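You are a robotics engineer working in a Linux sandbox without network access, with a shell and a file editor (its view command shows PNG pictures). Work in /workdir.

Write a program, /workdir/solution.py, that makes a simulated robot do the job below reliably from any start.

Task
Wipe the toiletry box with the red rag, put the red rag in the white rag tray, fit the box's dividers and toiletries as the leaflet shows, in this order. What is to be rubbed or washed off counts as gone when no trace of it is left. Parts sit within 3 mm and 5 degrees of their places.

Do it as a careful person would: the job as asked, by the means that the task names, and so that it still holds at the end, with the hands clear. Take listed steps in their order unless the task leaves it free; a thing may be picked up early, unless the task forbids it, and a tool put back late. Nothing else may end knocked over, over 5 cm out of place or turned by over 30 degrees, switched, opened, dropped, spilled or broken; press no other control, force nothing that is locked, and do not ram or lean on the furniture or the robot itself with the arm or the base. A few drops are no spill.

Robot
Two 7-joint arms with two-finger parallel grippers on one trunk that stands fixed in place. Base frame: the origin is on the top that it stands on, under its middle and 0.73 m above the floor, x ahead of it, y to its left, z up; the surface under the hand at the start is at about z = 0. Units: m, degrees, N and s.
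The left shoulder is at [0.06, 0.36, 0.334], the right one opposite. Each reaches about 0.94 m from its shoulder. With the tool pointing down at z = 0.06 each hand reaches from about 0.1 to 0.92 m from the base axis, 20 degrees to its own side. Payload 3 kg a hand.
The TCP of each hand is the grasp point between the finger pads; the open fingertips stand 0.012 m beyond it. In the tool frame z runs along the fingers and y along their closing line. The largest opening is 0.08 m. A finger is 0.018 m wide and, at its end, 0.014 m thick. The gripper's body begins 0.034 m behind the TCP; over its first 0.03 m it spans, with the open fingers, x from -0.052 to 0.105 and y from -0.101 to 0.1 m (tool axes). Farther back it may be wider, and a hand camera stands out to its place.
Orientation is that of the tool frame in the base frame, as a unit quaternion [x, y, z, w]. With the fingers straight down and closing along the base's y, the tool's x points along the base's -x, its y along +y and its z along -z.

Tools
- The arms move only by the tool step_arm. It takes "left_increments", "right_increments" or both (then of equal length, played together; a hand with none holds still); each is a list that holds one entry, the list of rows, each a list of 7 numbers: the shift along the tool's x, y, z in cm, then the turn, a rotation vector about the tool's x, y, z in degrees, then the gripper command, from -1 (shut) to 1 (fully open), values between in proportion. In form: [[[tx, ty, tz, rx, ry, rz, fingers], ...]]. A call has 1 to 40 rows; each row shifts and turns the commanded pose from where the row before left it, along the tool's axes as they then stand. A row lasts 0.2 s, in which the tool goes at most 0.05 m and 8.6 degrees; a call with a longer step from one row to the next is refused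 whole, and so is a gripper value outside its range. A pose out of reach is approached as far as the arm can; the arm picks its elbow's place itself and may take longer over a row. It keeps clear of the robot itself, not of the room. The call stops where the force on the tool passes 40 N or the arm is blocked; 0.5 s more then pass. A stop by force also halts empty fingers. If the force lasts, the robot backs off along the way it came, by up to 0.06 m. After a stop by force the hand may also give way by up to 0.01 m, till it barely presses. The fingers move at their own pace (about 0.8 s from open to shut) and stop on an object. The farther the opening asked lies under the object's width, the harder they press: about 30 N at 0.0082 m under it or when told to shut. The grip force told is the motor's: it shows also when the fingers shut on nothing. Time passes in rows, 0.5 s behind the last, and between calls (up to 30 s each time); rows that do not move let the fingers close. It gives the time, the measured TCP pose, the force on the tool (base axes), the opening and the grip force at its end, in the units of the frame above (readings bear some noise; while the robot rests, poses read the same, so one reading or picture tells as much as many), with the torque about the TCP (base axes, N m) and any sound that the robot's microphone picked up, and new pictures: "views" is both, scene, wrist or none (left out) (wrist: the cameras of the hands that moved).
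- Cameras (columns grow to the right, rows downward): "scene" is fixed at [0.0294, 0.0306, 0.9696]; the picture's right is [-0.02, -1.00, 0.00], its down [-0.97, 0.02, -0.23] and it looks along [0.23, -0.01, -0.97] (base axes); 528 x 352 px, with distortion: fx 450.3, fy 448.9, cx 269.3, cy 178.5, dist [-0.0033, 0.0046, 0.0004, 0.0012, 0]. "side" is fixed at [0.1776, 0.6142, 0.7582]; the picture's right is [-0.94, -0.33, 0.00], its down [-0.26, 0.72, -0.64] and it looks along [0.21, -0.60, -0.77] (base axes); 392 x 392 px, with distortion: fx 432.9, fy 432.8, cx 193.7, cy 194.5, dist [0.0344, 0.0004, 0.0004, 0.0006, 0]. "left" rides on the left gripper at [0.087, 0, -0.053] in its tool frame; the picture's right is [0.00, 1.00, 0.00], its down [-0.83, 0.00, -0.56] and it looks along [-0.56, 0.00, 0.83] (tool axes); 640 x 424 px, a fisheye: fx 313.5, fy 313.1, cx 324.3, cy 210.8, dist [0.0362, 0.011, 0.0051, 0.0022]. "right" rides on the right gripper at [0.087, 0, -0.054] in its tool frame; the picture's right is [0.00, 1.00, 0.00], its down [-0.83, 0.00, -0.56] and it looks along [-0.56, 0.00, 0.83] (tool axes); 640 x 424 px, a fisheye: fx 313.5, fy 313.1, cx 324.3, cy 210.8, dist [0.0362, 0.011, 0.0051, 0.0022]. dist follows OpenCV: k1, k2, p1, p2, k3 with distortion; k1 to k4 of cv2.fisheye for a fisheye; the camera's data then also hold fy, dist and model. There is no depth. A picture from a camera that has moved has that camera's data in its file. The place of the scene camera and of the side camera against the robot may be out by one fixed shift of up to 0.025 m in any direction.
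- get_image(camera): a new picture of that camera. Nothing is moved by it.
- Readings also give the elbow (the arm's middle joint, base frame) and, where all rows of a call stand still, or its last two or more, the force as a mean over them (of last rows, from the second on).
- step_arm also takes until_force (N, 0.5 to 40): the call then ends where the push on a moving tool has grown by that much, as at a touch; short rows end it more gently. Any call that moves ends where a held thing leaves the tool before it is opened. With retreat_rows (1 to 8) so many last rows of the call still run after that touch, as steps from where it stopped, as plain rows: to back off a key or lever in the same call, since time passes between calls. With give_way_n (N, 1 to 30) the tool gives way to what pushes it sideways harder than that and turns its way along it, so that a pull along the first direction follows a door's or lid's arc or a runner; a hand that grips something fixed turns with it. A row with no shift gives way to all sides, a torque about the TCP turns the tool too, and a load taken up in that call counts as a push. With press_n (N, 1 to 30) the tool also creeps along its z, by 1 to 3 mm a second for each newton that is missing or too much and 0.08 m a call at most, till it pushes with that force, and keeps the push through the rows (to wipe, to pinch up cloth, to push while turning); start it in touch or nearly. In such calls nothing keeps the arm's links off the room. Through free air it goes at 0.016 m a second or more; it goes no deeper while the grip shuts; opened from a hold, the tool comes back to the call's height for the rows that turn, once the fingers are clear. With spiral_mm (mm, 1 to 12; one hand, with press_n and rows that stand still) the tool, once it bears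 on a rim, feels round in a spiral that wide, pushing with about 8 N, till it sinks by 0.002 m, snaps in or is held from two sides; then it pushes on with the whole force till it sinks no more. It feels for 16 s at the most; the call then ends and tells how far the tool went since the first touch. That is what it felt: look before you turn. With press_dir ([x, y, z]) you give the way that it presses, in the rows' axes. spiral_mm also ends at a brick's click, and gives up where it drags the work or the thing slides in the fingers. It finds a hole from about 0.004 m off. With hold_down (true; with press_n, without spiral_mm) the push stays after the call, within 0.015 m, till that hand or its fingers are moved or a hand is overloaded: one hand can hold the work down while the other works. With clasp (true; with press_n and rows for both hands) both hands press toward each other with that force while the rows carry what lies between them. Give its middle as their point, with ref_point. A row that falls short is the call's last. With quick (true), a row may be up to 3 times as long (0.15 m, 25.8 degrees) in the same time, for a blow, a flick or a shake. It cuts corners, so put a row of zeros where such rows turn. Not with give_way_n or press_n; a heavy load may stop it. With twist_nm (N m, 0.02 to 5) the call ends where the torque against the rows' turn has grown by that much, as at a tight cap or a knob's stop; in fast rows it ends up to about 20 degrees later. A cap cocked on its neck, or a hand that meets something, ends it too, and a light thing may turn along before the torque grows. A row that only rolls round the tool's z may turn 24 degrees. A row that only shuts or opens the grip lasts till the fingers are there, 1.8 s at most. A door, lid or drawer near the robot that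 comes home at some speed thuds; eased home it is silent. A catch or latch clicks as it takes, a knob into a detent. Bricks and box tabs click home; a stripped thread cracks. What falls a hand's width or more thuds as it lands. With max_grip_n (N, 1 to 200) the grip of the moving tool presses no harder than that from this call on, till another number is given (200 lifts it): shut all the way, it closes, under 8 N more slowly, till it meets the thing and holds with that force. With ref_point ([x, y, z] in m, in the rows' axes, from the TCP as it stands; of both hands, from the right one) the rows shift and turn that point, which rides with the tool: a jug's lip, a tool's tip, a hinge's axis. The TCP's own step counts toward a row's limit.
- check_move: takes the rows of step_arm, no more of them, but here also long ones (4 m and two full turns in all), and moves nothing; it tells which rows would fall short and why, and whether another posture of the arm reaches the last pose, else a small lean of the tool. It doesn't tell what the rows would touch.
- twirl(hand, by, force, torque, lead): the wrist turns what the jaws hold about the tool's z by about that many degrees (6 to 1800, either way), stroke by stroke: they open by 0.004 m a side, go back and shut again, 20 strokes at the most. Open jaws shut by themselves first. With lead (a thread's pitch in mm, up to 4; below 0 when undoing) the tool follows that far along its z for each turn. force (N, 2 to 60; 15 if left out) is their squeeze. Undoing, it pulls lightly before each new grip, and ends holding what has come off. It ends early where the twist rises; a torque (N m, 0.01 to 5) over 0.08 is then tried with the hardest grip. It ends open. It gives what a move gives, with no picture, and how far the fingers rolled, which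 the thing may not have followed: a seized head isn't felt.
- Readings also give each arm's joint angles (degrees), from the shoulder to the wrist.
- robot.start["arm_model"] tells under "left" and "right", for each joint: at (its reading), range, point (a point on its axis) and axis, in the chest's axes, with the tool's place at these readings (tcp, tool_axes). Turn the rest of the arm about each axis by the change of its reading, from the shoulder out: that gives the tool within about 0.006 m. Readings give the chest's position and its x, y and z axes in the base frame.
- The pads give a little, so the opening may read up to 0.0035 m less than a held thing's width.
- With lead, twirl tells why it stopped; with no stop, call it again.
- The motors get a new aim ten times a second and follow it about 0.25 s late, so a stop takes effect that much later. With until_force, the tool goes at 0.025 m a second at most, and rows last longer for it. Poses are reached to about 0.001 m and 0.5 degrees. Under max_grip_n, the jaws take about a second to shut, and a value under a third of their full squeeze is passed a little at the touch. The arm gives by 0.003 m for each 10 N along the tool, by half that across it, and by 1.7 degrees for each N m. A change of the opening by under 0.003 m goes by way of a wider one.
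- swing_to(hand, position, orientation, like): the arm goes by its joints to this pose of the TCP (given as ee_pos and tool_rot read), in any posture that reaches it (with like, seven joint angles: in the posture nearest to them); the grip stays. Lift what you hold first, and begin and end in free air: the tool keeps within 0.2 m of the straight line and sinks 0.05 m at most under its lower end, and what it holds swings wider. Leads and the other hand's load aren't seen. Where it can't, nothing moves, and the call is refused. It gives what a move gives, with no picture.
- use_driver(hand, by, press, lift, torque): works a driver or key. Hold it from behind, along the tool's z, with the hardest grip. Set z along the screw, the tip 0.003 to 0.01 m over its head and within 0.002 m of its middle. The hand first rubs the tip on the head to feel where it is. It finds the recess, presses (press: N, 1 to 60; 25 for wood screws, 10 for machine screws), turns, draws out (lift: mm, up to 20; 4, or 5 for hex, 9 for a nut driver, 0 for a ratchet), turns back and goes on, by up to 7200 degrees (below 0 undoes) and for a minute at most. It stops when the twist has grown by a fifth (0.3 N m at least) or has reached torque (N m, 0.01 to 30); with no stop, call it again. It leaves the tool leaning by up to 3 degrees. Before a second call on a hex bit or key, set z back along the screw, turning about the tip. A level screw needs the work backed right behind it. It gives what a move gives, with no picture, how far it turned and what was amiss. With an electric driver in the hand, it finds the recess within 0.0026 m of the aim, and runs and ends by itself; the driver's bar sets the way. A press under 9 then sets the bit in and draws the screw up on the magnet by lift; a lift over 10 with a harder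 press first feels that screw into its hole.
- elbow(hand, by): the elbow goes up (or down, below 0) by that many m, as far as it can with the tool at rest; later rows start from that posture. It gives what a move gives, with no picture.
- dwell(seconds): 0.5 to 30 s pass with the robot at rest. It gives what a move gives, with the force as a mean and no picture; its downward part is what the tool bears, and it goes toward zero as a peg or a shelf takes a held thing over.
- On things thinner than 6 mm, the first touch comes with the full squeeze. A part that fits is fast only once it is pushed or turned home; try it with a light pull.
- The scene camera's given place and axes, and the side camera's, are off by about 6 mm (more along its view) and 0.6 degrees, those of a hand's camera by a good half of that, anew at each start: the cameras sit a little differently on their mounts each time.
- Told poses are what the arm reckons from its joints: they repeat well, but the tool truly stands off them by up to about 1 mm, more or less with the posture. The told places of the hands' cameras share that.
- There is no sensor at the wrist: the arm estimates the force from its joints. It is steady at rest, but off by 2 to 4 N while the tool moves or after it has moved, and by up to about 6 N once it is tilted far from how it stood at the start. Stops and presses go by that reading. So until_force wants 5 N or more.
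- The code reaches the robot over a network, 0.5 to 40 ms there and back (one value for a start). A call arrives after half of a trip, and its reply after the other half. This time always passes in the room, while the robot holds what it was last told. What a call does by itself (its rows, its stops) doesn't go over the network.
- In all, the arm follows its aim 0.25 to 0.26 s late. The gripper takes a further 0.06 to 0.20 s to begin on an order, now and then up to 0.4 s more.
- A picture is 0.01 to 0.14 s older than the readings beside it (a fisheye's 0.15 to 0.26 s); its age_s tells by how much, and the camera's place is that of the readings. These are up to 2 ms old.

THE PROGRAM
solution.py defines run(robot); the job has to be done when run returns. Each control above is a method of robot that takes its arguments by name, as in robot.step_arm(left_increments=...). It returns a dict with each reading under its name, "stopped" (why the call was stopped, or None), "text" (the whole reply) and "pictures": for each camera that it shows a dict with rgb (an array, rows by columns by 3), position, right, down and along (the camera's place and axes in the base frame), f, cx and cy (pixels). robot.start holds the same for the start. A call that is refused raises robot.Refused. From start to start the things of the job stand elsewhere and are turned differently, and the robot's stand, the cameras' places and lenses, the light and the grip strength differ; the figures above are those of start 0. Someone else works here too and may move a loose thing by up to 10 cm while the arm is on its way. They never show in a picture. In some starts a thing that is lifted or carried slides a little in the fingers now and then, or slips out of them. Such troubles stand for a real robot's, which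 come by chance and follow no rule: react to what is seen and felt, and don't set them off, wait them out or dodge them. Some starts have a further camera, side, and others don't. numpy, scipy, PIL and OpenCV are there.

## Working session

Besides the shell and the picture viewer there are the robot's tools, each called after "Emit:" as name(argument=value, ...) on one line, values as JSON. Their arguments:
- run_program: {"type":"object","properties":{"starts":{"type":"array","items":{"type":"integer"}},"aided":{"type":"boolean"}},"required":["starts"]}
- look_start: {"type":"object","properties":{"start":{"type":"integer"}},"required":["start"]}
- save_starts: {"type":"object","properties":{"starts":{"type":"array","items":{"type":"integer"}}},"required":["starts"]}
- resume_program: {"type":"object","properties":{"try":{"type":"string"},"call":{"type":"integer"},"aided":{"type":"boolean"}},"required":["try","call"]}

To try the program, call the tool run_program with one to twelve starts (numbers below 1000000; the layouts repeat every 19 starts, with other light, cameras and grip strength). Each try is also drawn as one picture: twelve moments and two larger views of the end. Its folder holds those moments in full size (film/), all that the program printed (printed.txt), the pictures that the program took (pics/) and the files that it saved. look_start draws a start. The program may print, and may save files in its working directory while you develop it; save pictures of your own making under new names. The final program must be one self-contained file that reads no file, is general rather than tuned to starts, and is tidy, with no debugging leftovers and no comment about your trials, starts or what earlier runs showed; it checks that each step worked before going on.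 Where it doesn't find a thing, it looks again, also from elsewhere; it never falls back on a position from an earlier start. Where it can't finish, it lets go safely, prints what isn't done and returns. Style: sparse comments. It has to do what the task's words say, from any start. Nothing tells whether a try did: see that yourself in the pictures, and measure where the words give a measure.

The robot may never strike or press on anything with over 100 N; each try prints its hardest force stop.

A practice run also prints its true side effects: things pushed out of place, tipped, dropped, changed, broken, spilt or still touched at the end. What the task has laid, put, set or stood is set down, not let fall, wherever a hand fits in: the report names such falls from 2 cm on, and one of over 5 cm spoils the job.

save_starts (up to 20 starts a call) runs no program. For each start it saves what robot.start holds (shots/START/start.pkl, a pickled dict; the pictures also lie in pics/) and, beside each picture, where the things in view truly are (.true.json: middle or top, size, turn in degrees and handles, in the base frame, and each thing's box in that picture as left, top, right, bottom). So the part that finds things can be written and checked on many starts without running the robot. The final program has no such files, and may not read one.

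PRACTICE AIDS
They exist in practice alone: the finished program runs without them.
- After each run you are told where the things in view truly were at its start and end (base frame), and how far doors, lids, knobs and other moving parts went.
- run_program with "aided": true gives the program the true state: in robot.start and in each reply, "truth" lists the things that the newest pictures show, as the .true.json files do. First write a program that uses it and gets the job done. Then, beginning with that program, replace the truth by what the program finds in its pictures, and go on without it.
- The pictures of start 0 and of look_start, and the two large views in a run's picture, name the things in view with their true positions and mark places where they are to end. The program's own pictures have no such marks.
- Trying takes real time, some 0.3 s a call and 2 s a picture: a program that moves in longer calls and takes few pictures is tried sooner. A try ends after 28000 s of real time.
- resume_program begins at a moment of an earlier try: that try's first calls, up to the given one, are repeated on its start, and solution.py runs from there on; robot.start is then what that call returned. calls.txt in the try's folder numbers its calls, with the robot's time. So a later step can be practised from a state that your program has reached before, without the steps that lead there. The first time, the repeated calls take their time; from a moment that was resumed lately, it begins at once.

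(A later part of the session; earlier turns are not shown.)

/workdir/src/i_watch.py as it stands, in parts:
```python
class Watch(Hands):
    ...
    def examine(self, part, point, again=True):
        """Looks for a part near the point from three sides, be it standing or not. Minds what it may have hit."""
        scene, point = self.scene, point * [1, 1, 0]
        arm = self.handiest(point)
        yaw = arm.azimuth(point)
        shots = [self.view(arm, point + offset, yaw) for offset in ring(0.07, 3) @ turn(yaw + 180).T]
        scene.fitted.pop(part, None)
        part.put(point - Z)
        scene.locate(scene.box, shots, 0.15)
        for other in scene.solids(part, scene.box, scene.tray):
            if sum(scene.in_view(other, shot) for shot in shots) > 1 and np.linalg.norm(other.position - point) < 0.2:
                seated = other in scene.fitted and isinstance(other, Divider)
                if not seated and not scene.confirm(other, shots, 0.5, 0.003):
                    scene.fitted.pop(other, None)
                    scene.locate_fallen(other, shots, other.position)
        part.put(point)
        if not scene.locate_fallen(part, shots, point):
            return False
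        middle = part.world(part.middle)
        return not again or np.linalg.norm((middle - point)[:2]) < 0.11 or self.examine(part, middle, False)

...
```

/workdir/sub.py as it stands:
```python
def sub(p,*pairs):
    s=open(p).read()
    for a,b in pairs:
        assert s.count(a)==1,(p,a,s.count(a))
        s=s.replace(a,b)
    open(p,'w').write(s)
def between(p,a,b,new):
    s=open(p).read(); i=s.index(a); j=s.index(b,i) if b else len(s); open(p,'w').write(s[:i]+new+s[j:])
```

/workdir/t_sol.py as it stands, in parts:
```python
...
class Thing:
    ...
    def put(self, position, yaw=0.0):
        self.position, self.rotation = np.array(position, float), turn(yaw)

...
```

```bash
cd /workdir; python3 - <<'E'
from sub import *
sub('src/i_watch.py',("        part.put(point - Z)\n","        part.position = None\n"))
E
f(){ echo "#### $1 $2"; grep -v "locate [tlbfs]" runs/022_start$1/trace.txt | grep -m1 -B$3 -A$4 "$2" | sed 's/  */ /g' | cut -c1-190; }; f 10 "slid in" 22 10; f 9 "did not get" 9 26;
```

```text
#### 10 slid in
t197 snap 27 survey<search right [341.6 19.4 327.8] [ 0. 34. 0.] w79.9 
t203 snap 28 survey<search left [402.6 359.4 357.2] [ 0. 34. 0.] w0.0 
 confirm first short divider -> False err [ 85.8 156.3 69.3] yaw -77.7 tilt 0/132
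PRINT Trying again: the first short divider is not as it was
===== first short divider
t209 snap 29 look_at<view left [454.7 -64.6 208.6] [-41.2 34. 0. ] w0.0 
 confirm first short divider -> True err [-0.2 -0.5 -1.7] yaw -0.2 tilt 180/0
 confirm second short divider -> True err [ 0.6 -0.3 -1. ] yaw 0.3 tilt 0/0
 confirm long divider -> True err [ 0.5 -0.3 -1. ] yaw 0.3 tilt 0/0
 confirm lotion bottle -> True err [-0.1 0.4 0.1] yaw -0.0 tilt 0/0
t211 snap 30 pick<fit left [433.5 -46.5 72.3] [-41.2 10. 0. ] w23.9 
 confirm first short divider -> True err [ 0.3 0.1 -1.6] yaw -0.0 tilt 180/0
 grasp first short divider left [434. -46. 27.] [-41. 10. 0.] grip [14. 0. 29.] [ 0. 10. 0.] w 0.006
t214 play left 1 {'until_force': 12} [433.7 -45.6 27.7] F [ 0. -0.7 -0.6] w23.9 
t215 snap 31 grasp<grasp left [433.7 -45.5 27.6] [-41. 10. 0.] w5.6 HELD first short divider err [ 0.6 0.4 -1.6] yaw -0.3 tilt 180/0
 width 5.6 F [-0.3 -0.3 -1.3]
t221 snap 32 sight<bring left [292.6 155.1 185.8] [-78.3 10. -0. ] w5.6 HELD first short divider err [-0.2 -0.7 -1.4] yaw -0.2 tilt 180/0
 update -> False err [-0.2 -0.7 -1.4] yaw -0.2 tilt 180/0 off [ 0. -0. 0.]
t232 play left 2 {'until_force': 6} [149.7 10.2 32.5] F [ 0.7 -0.3 0.9] w5.6 
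t233 play left 4 {'until_force': 14, 'max_grip_n': 6} [149.8 10.5 24.2] F [1.5 0.7 5.9] w5.9 
t234 play left 1 {'max_grip_n': 200} [149.8 10.4 24.2] F [1.2 0.8 4.6] w5.6 
 put_away -> 
PRINT Trying again: the first short divider slid in the fingers
===== first short divider
t242 snap 33 look_at<view left [169.7 -9.3 206.8] [-44.6 34. 0. ] w19.6 
 confirm first short divider -> True -
 confirm toiletry box -> True -
t244 snap 34 pick<fit left [150.7 10.1 74. ] [-44.6 10. -0. ] w23.6 
 confirm first short divider -> True -
 grasp first short divider left [150. 9. 27.] [-45. 10. -0.] grip [14. 0. 29.] [ 0. 10. 0.] w 0.006
t247 play left 1 {'until_force': 12} [150.5 9.3 27.1] F [ 0.9 -0.6 -0.6] w23.6 
t248 snap 35 grasp<grasp left [150.5 9.3 27.1] [-44.8 10. -0. ] w5.6 HELD first short divider err [ 1.3 -1.6 -1.8] yaw 0.2 tilt 180/0
 width 5.6 F [ 0.6 -1.1 -0.7]
#### 9 did not get
 locate_fallen long divider -> True err [-0.2 -1.1 1.8] yaw -0.5 tilt 102/107 at [ 165. -162. 10.]
 examine long divider -> True 
=== stand up long divider
t221 snap 25 look_at<view left [ 201.7 -181.6 206.7] [-28.5 34. 0. ] w0.0 
 confirm long divider -> True err [ 0.8 -0.9 -0.2] yaw -0.3 tilt 102/107
 grasp long divider left [ 228. -195. 11.] [-28. -0. -0.] grip [-71. -3. 21.] [-180. 0. -107.] w 0.044
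t227 play left 1 {'until_force': 12} [ 228.5 -196.4 12.8] F [-0.4 1.4 6. ] w62.5 
t230 play left 2 {} [ 229.2 -195.6 12.7] F [0.3 0. 0.6] w52.7 stopped in row 1 (left hand): the force on the tool passed its limit at 40 N (the readings
 width 52.7 F [0.3 0. 0.6]
PRINT Trying again: the fingers did not get the long divider
=== stand up long divider
t237 snap 26 look_at<view left [ 202.7 -181.6 207.7] [-28.3 34. 0. ] w66.8 
 confirm long divider -> True err [ 0.8 -0.2 -0.2] yaw -0.0 tilt 102/107
 grasp long divider left [ 82. -119. 13.] [-28. 20. -0.] grip [95. -6. 20.] [ 161. -6. -106.] w 0.044
t242 play left 1 {'until_force': 12} [ 83. -119.4 14.9] F [-0.9 3. 8.4] w61.6 
 width 42.7 F [ 0.3 1.5 20.3]
t261 play right 3 {'until_force': 12} [435.1 -71.1 276.7] F [1. 0.4 0.7] w25.9 
 take_over -> True 
t280 play right 2 {'until_force': 6} [433.7 -36.2 36.5] F [-0.9 0.4 -1.5] w5.6 
t281 play right 5 {'until_force': 14, 'max_grip_n': 6} [433.9 -36.4 24.9] F [ 0.7 -0.5 7.4] w5.9 
t282 play right 1 {'max_grip_n': 200} [434.2 -36.3 24.5] F [-1.6 0.1 7.9] w5.8 
 put_away -> 
===== long divider
t288 snap 27 look_at<view right [429.5 -19.1 207.4] [104.7 34. 0. ] w19.6 
 confirm long divider -> True err [ 0.6 -0.5 -0.4] yaw -0.0 tilt 0/0
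 confirm balm pot -> True err [ 0.6 -0.6 0.4] yaw -0.0 tilt 0/0
 confirm lotion bottle -> True err [-0.1 -0.4 0.8] yaw -0.0 tilt 0/0
 confirm toner bottle -> True err [0.2 0. 0.2] yaw -0.7 tilt 0/0
t290 snap 28 pick<fit right [440.2 -60. 73.6] [105. 0. 0.] w23.8 
 confirm long divider -> True err [ 0.4 -0.6 0.3] yaw -0.4 tilt 0/0
 grasp long divider right [440. -61. 38.] [105. 0. 0.] grip [ 0. 0. 38.] [0. 0. 0.] w 0.006
t293 play right 1 {'until_force': 12} [439.9 -60.7 38. ] F [-0.4 -1. 0. ] w23.8 
t296 snap 29 grasp<grasp right [440.7 -60.3 38.5] [104.6 0. 0. ] w5.2 HELD long divider err [-0.2 -0.5 0.3] yaw -0.3 tilt 0/0
 width 5.2 F [ 0.5 0.8 -0.3]
t302 snap 30 sight<bring right [280. 118. 194.5] [90.4 -0.6 0. ] w5.2 HELD long divider err [ 0. -1.1 0.3] yaw -0.2 tilt 1/0
 update -> True err [ 0. -1.1 0.3] yaw -0.2 tilt 1/0 off [ 0. -0. -0.]
```

```bash
cd /workdir; cat showlog.py; python3 showlog.py runs/022_start10 1 31 32 35 36
```

```text
import sys,pickle,cv2,numpy as np
log=pickle.load(open(sys.argv[1]+'/log.pkl','rb')); sc=float(sys.argv[2]) if len(sys.argv)>2 else .66
if len(sys.argv)>3: log=[log[int(i)] for i in sys.argv[3:]]
cols=max(1,int(1.99/sc+.01)); ims=[]
for e in log:
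    im=cv2.resize(e['pic']['rgb'][:,:,::-1],None,fx=sc,fy=sc,interpolation=cv2.INTER_AREA if sc<1 else cv2.INTER_CUBIC); cv2.putText(im,str(e['name']),(4,14),0,.5,(0,255,255),1); ims.append(im)
while len(ims)%cols: ims.append(ims[0]*0)
cv2.imwrite('v/m.png',np.vstack([np.hstack(ims[i:i+cols]) for i in range(0,len(ims),cols)]))
```

View /workdir/v/m.png

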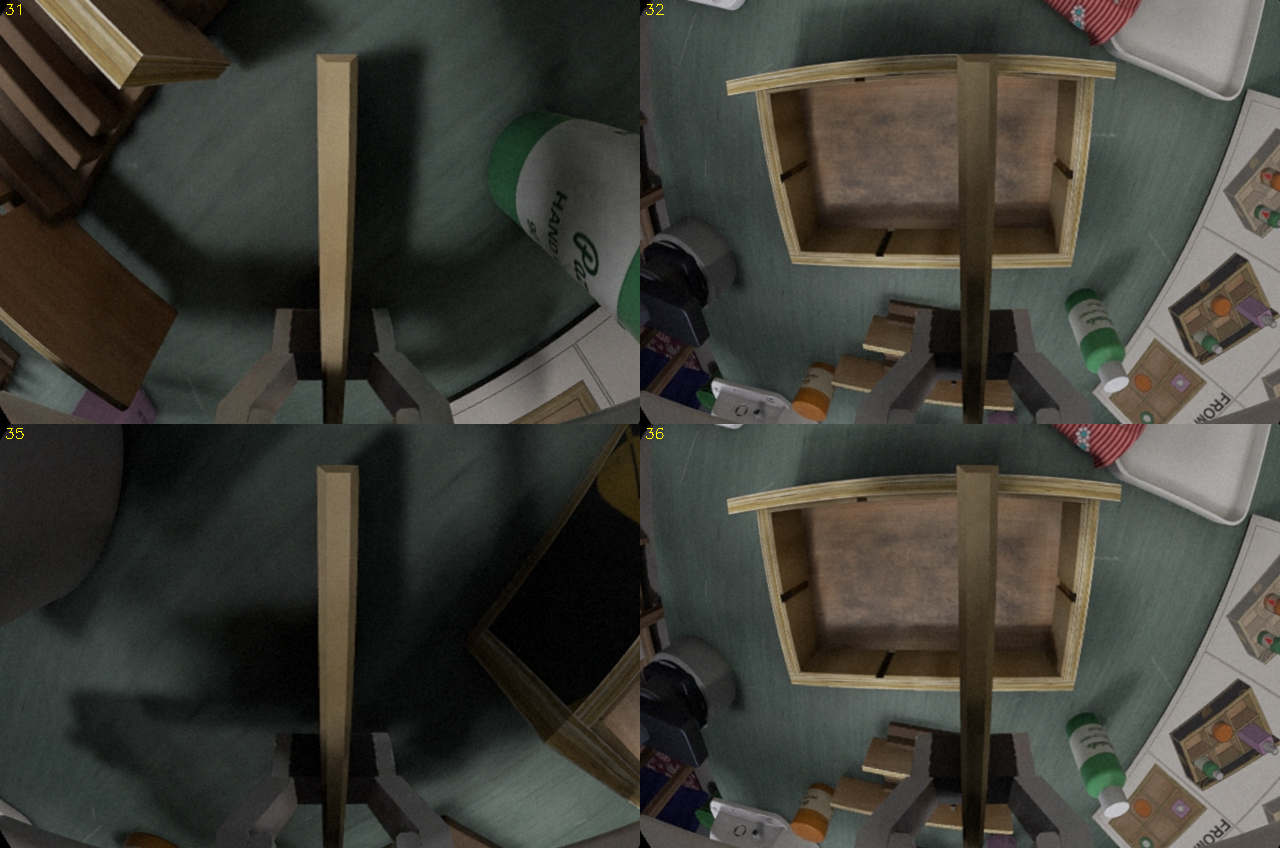

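```bash
cd /workdir; wc -l src/*.py; ls
```

```text
    85 src/a_head.py
   138 src/b_arm.py
    82 src/c_space.py
   129 src/d_shot.py
   415 src/e_things.py
   273 src/f_find.py
   195 src/g_scene.py
   164 src/h_hands.py
   107 src/i_watch.py
   146 src/j_wipe.py
   212 src/k_move.py
   176 src/l_fit.py
   121 src/m_rescue.py
    43 src/n_run.py
  2286 total
data.py
dbg.py
dust.py
ex1_body.py
ex2_body.py
ex3_body.py
ex4_body.py
ex5_body.py
ex6_body.py
ex7_body.py
exp_a.py
exp_b.py
exp_c.py
exp_collect.py
exp_dbg.py
exp_div.py
exp_post.py
explib.py
falls.py
fitgeo.py
floor.py
held.py
mont.py
off.py
off2.py
off3.py
pics
prep.py
rep.py
replay.py
runs
shots
showlog.py
solution.py
src
src_020
src_021
src_022
start0
sub.py
t1.py
t10.py
t11.py
t12.py
t13.py
t14.py
t15.py
t16.py
t17.py
t2.py
t3.py
t4.py
t5.py
t6.py
t7.py
t8.py
t9.py
t_sol.py
test_vis.py
tune.py
v
vis0.py
vis1.py
```

```bash
cd /workdir; cat src/a_head.py src/b_arm.py src/c_space.py
```

```text
"""Wipe the toiletry box, put the rag in its tray, then fit the dividers and the toiletries.

Lengths are in metres and angles in degrees. A hand pose is (x, y, z, yaw, pitch, roll):
at zero angles the fingers point down and the hand camera is on the robot's side.
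"""
from collections import namedtuple
from contextlib import suppress
from copy import copy
from functools import cached_property, partial
from itertools import combinations, islice, product

import cv2
import numpy as np
from scipy import ndimage
from scipy.spatial import ConvexHull
from scipy.spatial.transform import Rotation

X, Y, Z = np.eye(3)
CAMERA = np.array([0.0866, 0.0, -0.0535])
CAMERA_PITCH = 34.0
OWN_FRAME = np.zeros(3), np.eye(3)


class Failure(Exception):
    pass


def wrap(angle, period=360.0):
    return (angle + period / 2) % period - period / 2


def unit(v):
    return v / np.maximum(np.linalg.norm(v, axis=-1, keepdims=True), 1e-12)


def about(axis, angle):
    a, cross = np.radians(angle)[..., None, None], np.cross(np.eye(3), axis)
    return np.eye(3) + np.sin(a) * cross + (1 - np.cos(a)) * (cross @ cross)


def turn(yaw):
    return about(Z, yaw)


def heading(v):
    return np.degrees(np.arctan2(v[..., 1], v[..., 0]))


def axes(pose):
    return turn(pose[..., 3]) @ about(Y, pose[..., 4]) @ about(X, pose[..., 5]) * [-1, 1, -1]


def pose_at(point, yaw, pitch=0.0, roll=0.0):
    return np.array([*point, yaw, pitch, roll], float)


def pose_from(point, rotation):
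    yaw = heading(-rotation[..., 0])
    rest = turn(-yaw) @ rotation
    angles = np.stack([yaw, heading(rest[..., ::2, 0] * [-1, 1]), heading(rest[..., 1, 1:])], -1)
    return np.concatenate([point, angles], -1)


def shifted(pose, by):
    return np.concatenate([pose[..., :3] + by, pose[..., 3:]], -1)


def backed(pose, by):
    return shifted(pose, -by * axes(pose)[..., 2])


def moved(poses, before, after):
    """The poses that keep to a thing as it goes from one position and rotation to another."""
    change = after[1] @ before[1].T
    return pose_from(after[0] + (poses[..., :3] - before[0]) @ change.T, change @ axes(poses))


def between(way, step, angle):
    """Poses along the waypoints, the first one left out."""
    poses = []
    for a, b in zip(way, way[1:]):
        n = max(1, np.linalg.norm(b[:3] - a[:3]) / step, np.linalg.norm(b[3:] - a[3:]) / angle)
        poses += list(np.linspace(a, b, int(np.ceil(n)) + 1)[1:])
    return np.array(poses)


class Arm:
    def __init__(self, robot, side):
        self.robot, self.side, self.state = robot, side, robot.start
        self.model = {k: np.array(v, float) for k, v in robot.start['arm_model'][side].items()}
        self.chest = np.array(robot.start['chest position'])
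        self.shoulder = self.model['point'][0] + self.chest
        self.sign = 1 if side == 'left' else -1
        self.opening, self.load, self.refused = 0.08, None, []
        self.mount = np.zeros(6)
        self.table_colour = np.array([90.0, 100, 92])
        self.angles = np.zeros(3)
        self.resync()

    def read(self, name):
        return np.array(self.state[f'{self.side}_{name}'], float)

    @property
    def position(self):
        return self.read('ee_pos')

    @property
    def rotation(self):
        return Rotation.from_quat(self.read('tool_rot')).as_matrix()

    @property
    def width(self):
        return float(self.read('gripper_width'))

    @property
    def pose(self):
        return np.concatenate([self.position, self.angles])

    @property
    def downward(self):
        return (-Z @ self.rotation).tolist()

    def resync(self):
        self.angles = self.angles + wrap(pose_from(self.position, self.rotation)[3:] - self.angles)

    def azimuth(self, points):
        return heading(np.asarray(points)[..., :2] - self.shoulder[:2])

    def unwound(self, poses):
        """The same poses with the yaw counted within the wrist's range."""
        poses = np.array(poses, float)
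        middle = self.azimuth(poses) - 45 * self.sign
        poses[..., 3] = middle + wrap(poses[..., 3] - middle)
        return poses

    def joints(self, poses):
        """Joint angles with the elbow up, and their least distance from a limit."""
        poses, m = np.atleast_2d(poses), self.model
        goal, want = poses[:, :3] - self.chest, axes(poses)
        azimuth = self.azimuth(poses[:, :3] - 0.2 * want[:, :, 2])
        q = np.tile([0.0, 0, 0, 135, 0, 55, 0], (len(poses), 1))
        q[:, 0], q[:, 6] = -self.sign * azimuth, self.sign * (poses[:, 3] - azimuth)
        free = [0, 1, 3, 4, 5, 6]
        for _ in range(18):
            rot, shift, lines = np.tile(np.eye(3), (len(q), 1, 1)), np.zeros((len(q), 3)), []
            for axis, point, angle in zip(unit(m['axis']), m['point'], (q - m['at']).T):
                lines.append((rot @ axis, rot @ point + shift))
                rot = rot @ Rotation.from_rotvec(np.radians(angle)[:, None] * axis).as_matrix()
                shift = lines[-1][1] - rot @ point
            tcp = rot @ m['tcp'] + shift
            twist = Rotation.from_matrix(want @ (rot @ m['tool_axes'].T).transpose(0, 2, 1)).as_rotvec()
            error = np.hstack([goal - tcp, 0.3 * twist])
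            jac = np.stack([np.hstack([np.cross(a, tcp - p), 0.3 * a]) for a, p in lines], -1)[:, :, free]
            normal = jac.transpose(0, 2, 1) @ jac + 2e-4 * np.eye(6)
            change = np.degrees(np.linalg.solve(normal, jac.transpose(0, 2, 1) @ error[..., None])[..., 0])
            q[:, free] += change / np.maximum(1, abs(change).max(1, keepdims=True) / 25)
        low, high = m['range'].T + [[10, 0, 0, 35, 50, 36, 10], [-10, 0, 0, 0, -50, 0, -10]]
        forearm = np.linspace(lines[3][1], lines[5][1], 8)
        from_post = np.linalg.norm(forearm[..., :2] + [0.018, 0], axis=-1).min(0)
        links = np.concatenate([forearm, np.linspace(lines[6][1], tcp, 3)[:2]])
        from_other = np.linalg.norm(links[..., :2] - self.shoulder[:2] * [1, -1], axis=-1).min(0)
        margin = np.minimum.reduce([np.minimum(q - low, high - q).min(1), (from_post - 0.105) * 300,
                                    (from_other - 0.165) * 250])
        return q, np.where(np.linalg.norm(error, axis=1) < 0.003, margin, -90)

    def was_refused(self, poses):
        return (abs(poses[:, None] - np.reshape(self.refused, (-1, 6))) < [0.02, 0.02, 0.1, 20, 7, 7]).all(2).any(1)

    def rows(self, poses):
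        p, rot, rows = self.position, self.rotation, []
        for pose, new in zip(poses, axes(poses)):
            twist = Rotation.from_matrix(rot.T @ new).as_rotvec(degrees=True)
            rows.append([*(100 * rot.T @ (pose[:3] - p)), *twist, self.opening / 0.04 - 1])
            p, rot = pose[:3], new
        return np.array(rows).tolist()

    def can_follow(self, way):
        poses = between([self.pose, *way], 0.12, 30.0)
        try:
            reply = self.robot.check_move(**{f'{self.side}_increments': [self.rows(poses)]})
        except self.robot.Refused:
            return False
        return f'{self.side} hand would fall short' not in reply['text']

    def play(self, rows, **options):
        for i in range(0, len(rows), 40):
            self.state = self.robot.step_arm(**{f'{self.side}_increments': [rows[i:i + 40]]}, **options)
            if self.state['stopped']:
                break
        return self.state['stopped']

    def rest(self, count, **options):
        return self.play([[0, 0, 0, 0, 0, 0, self.opening / 0.04 - 1]] * count, **options)

    def move(self, *way, step=0.04, rest=0, **options):
        """Goes through the poses and returns why it stopped early, if it did."""
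        poses = between([self.pose, *way], step, 7.0)
        stopped = self.play(self.rows(np.vstack([poses] + [poses[-1:]] * rest)), **options)
        self.angles = poses[-1, 3:].copy()
        if np.degrees(Rotation.from_matrix(self.rotation.T @ axes(poses[-1])).magnitude()) > 1.4:
            self.resync()
            self.angles = self.unwound(self.pose)[3:] if stopped else self.angles
        return stopped

    def settle(self, pose, within=0.0006):
        for _ in range(3):
            twist = np.degrees(Rotation.from_matrix(self.rotation.T @ axes(pose)).magnitude())
            if np.linalg.norm(self.position - pose[:3]) < within and twist < 500 * within:
                break
            self.move(pose, step=0.01)

    def set_fingers(self, opening):
        self.opening = float(np.clip(opening, 0, 0.08))
        self.rest(2)

    def lift_elbow(self):
        try:
            self.state = self.robot.swing_to(hand=self.side, position=self.position.tolist(),
                                             orientation=self.read('tool_rot').tolist(),
                                             like=self.joints(self.pose)[0][0].tolist())
        except self.robot.Refused:
            pass


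def shell(low, high, pitch):
    """Points on the faces of a block."""
    lines = [np.linspace(a, b, int(np.ceil((b - a) / pitch)) + 1) for a, b in zip(low, high)]
    grid = np.stack(np.meshgrid(*lines), -1).reshape(-1, len(low))
    return grid[(np.isclose(grid, low) | np.isclose(grid, high)).any(1)]


def tube(radius, low, high, pitch):
    around = np.linspace(0, 2 * np.pi, int(2 * np.pi * radius / pitch) + 1, endpoint=False)
    a, z = np.meshgrid(around, np.linspace(low, high, int((high - low) / pitch) + 2))
    return np.stack([radius * np.cos(a), radius * np.sin(a), z], -1).reshape(-1, 3)


HAND_PARTS = [
    shell([-0.022, -0.104, -0.06], [0.022, 0.104, -0.035], 0.015),
    shell([-0.031, -0.104, -0.11], [0.031, 0.104, -0.06], 0.025),
    shell([-0.053, -0.019, -0.083], [-0.029, 0.019, -0.046], 0.015),
    shell([0.075, -0.018, -0.09], [0.113, 0.018, -0.049], 0.015),
    shell([0.03, -0.015, -0.097], [0.075, 0.015, -0.066], 0.016),
    shell([-0.03, -0.095, -0.155], [0.03, 0.095, -0.13], 0.04),
    tube(0.05, -0.16, -0.11, 0.03),
    tube(0.065, -0.3, -0.19, 0.045),
]
HAND_BODY = np.vstack(HAND_PARTS)


def finger_points(opening):
    w = opening / 2
    finger = np.vstack([shell([-0.009, w, -0.008], [0.009, w + 0.014, 0.012], 0.007),
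                        shell([-0.01, w + 0.004, -0.022], [0.01, w + 0.021, -0.009], 0.01),
                        shell([-0.011, w + 0.004, -0.035], [0.011, w + 0.026, -0.023], 0.012)])
    return np.vstack([finger, finger * [1, -1, 1]])


def tip_depth(pose):
    return -(finger_points(0) @ axes(pose)[2]).min()


def carried(poses, points):
    poses = np.atleast_2d(poses)
    return poses[:, None, :3] + points @ axes(poses).transpose(0, 2, 1)


def solid_gap(points, parts):
    """How far at least each point is from the blocks that bound the parts."""
    return np.min([np.maximum(part.min(0) - points, points - part.max(0)).max(-1) for part in parts], 0)


def hand_gap(pose, opening, other_pose, other_opening):
    """How near a hand comes to the other one, as that draws back along its fingers."""
    way = np.array([backed(other_pose, by) for by in (0, 0.02, 0.045, 0.08)])
    points = carried(way, np.vstack([HAND_BODY, finger_points(other_opening)]))
    return solid_gap((points - pose[:3]) @ axes(pose), [*HAND_PARTS, *np.split(finger_points(opening), 2)]).min()


def prism(centre, yaw, half_x, half_y, top, radius=0.0):
    return centre[0], centre[1], yaw, half_x, half_y, top, radius


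def distance(points, prisms, most=0.04):
    """Signed distance from each point to the nearest of some upright prisms, up to a limit."""
    flat = points.reshape(-1, 3)
    best = np.full(len(flat), float(most))
    for x, y, yaw, half_x, half_y, top, radius in prisms:
        bound = abs(turn(yaw)[:2, :2]) @ [half_x, half_y] + radius + most
        near = np.flatnonzero((flat[:, 2] < top + most) & (abs(flat[:, 0] - x) < bound[0])
                              & (abs(flat[:, 1] - y) < bound[1]))
        local = abs((flat[near, :2] - [x, y]) @ turn(yaw)[:2, :2])
        a, b, up = local[:, 0] - half_x, local[:, 1] - half_y, flat[near, 2] - top
        side = np.hypot(np.maximum(a, 0), np.maximum(b, 0)) + np.minimum(np.maximum(a, b), 0) - radius
        gap = np.hypot(np.maximum(side, 0), np.maximum(up, 0)) + np.minimum(np.maximum(side, up), 0)
        best[near] = np.minimum(best[near], gap)
    return best.reshape(points.shape[:-1])


# The wall behind the table, the trunk and the feet of the arms.
FIXTURES = [prism([1.178, 0], 0, 0.5, 2, 2), prism([0, 0], 0, 0, 0, 0.035, 0.053),
            prism([-0.01, 0], 0, 0.075, 0.031, 0.098), prism([-0.018, 0], 0, 0, 0, 2, 0.018),
            *(prism([0.02, y], 0, 0.04, 0, top, radius) for y in (-0.36, 0.36)
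              for top, radius in ((0.1, 0.076), (0.42, 0.066))),
            *(prism([0, y], 0, 0.09, 0.097, 0.03) for y in (-0.36, 0.36))]
```

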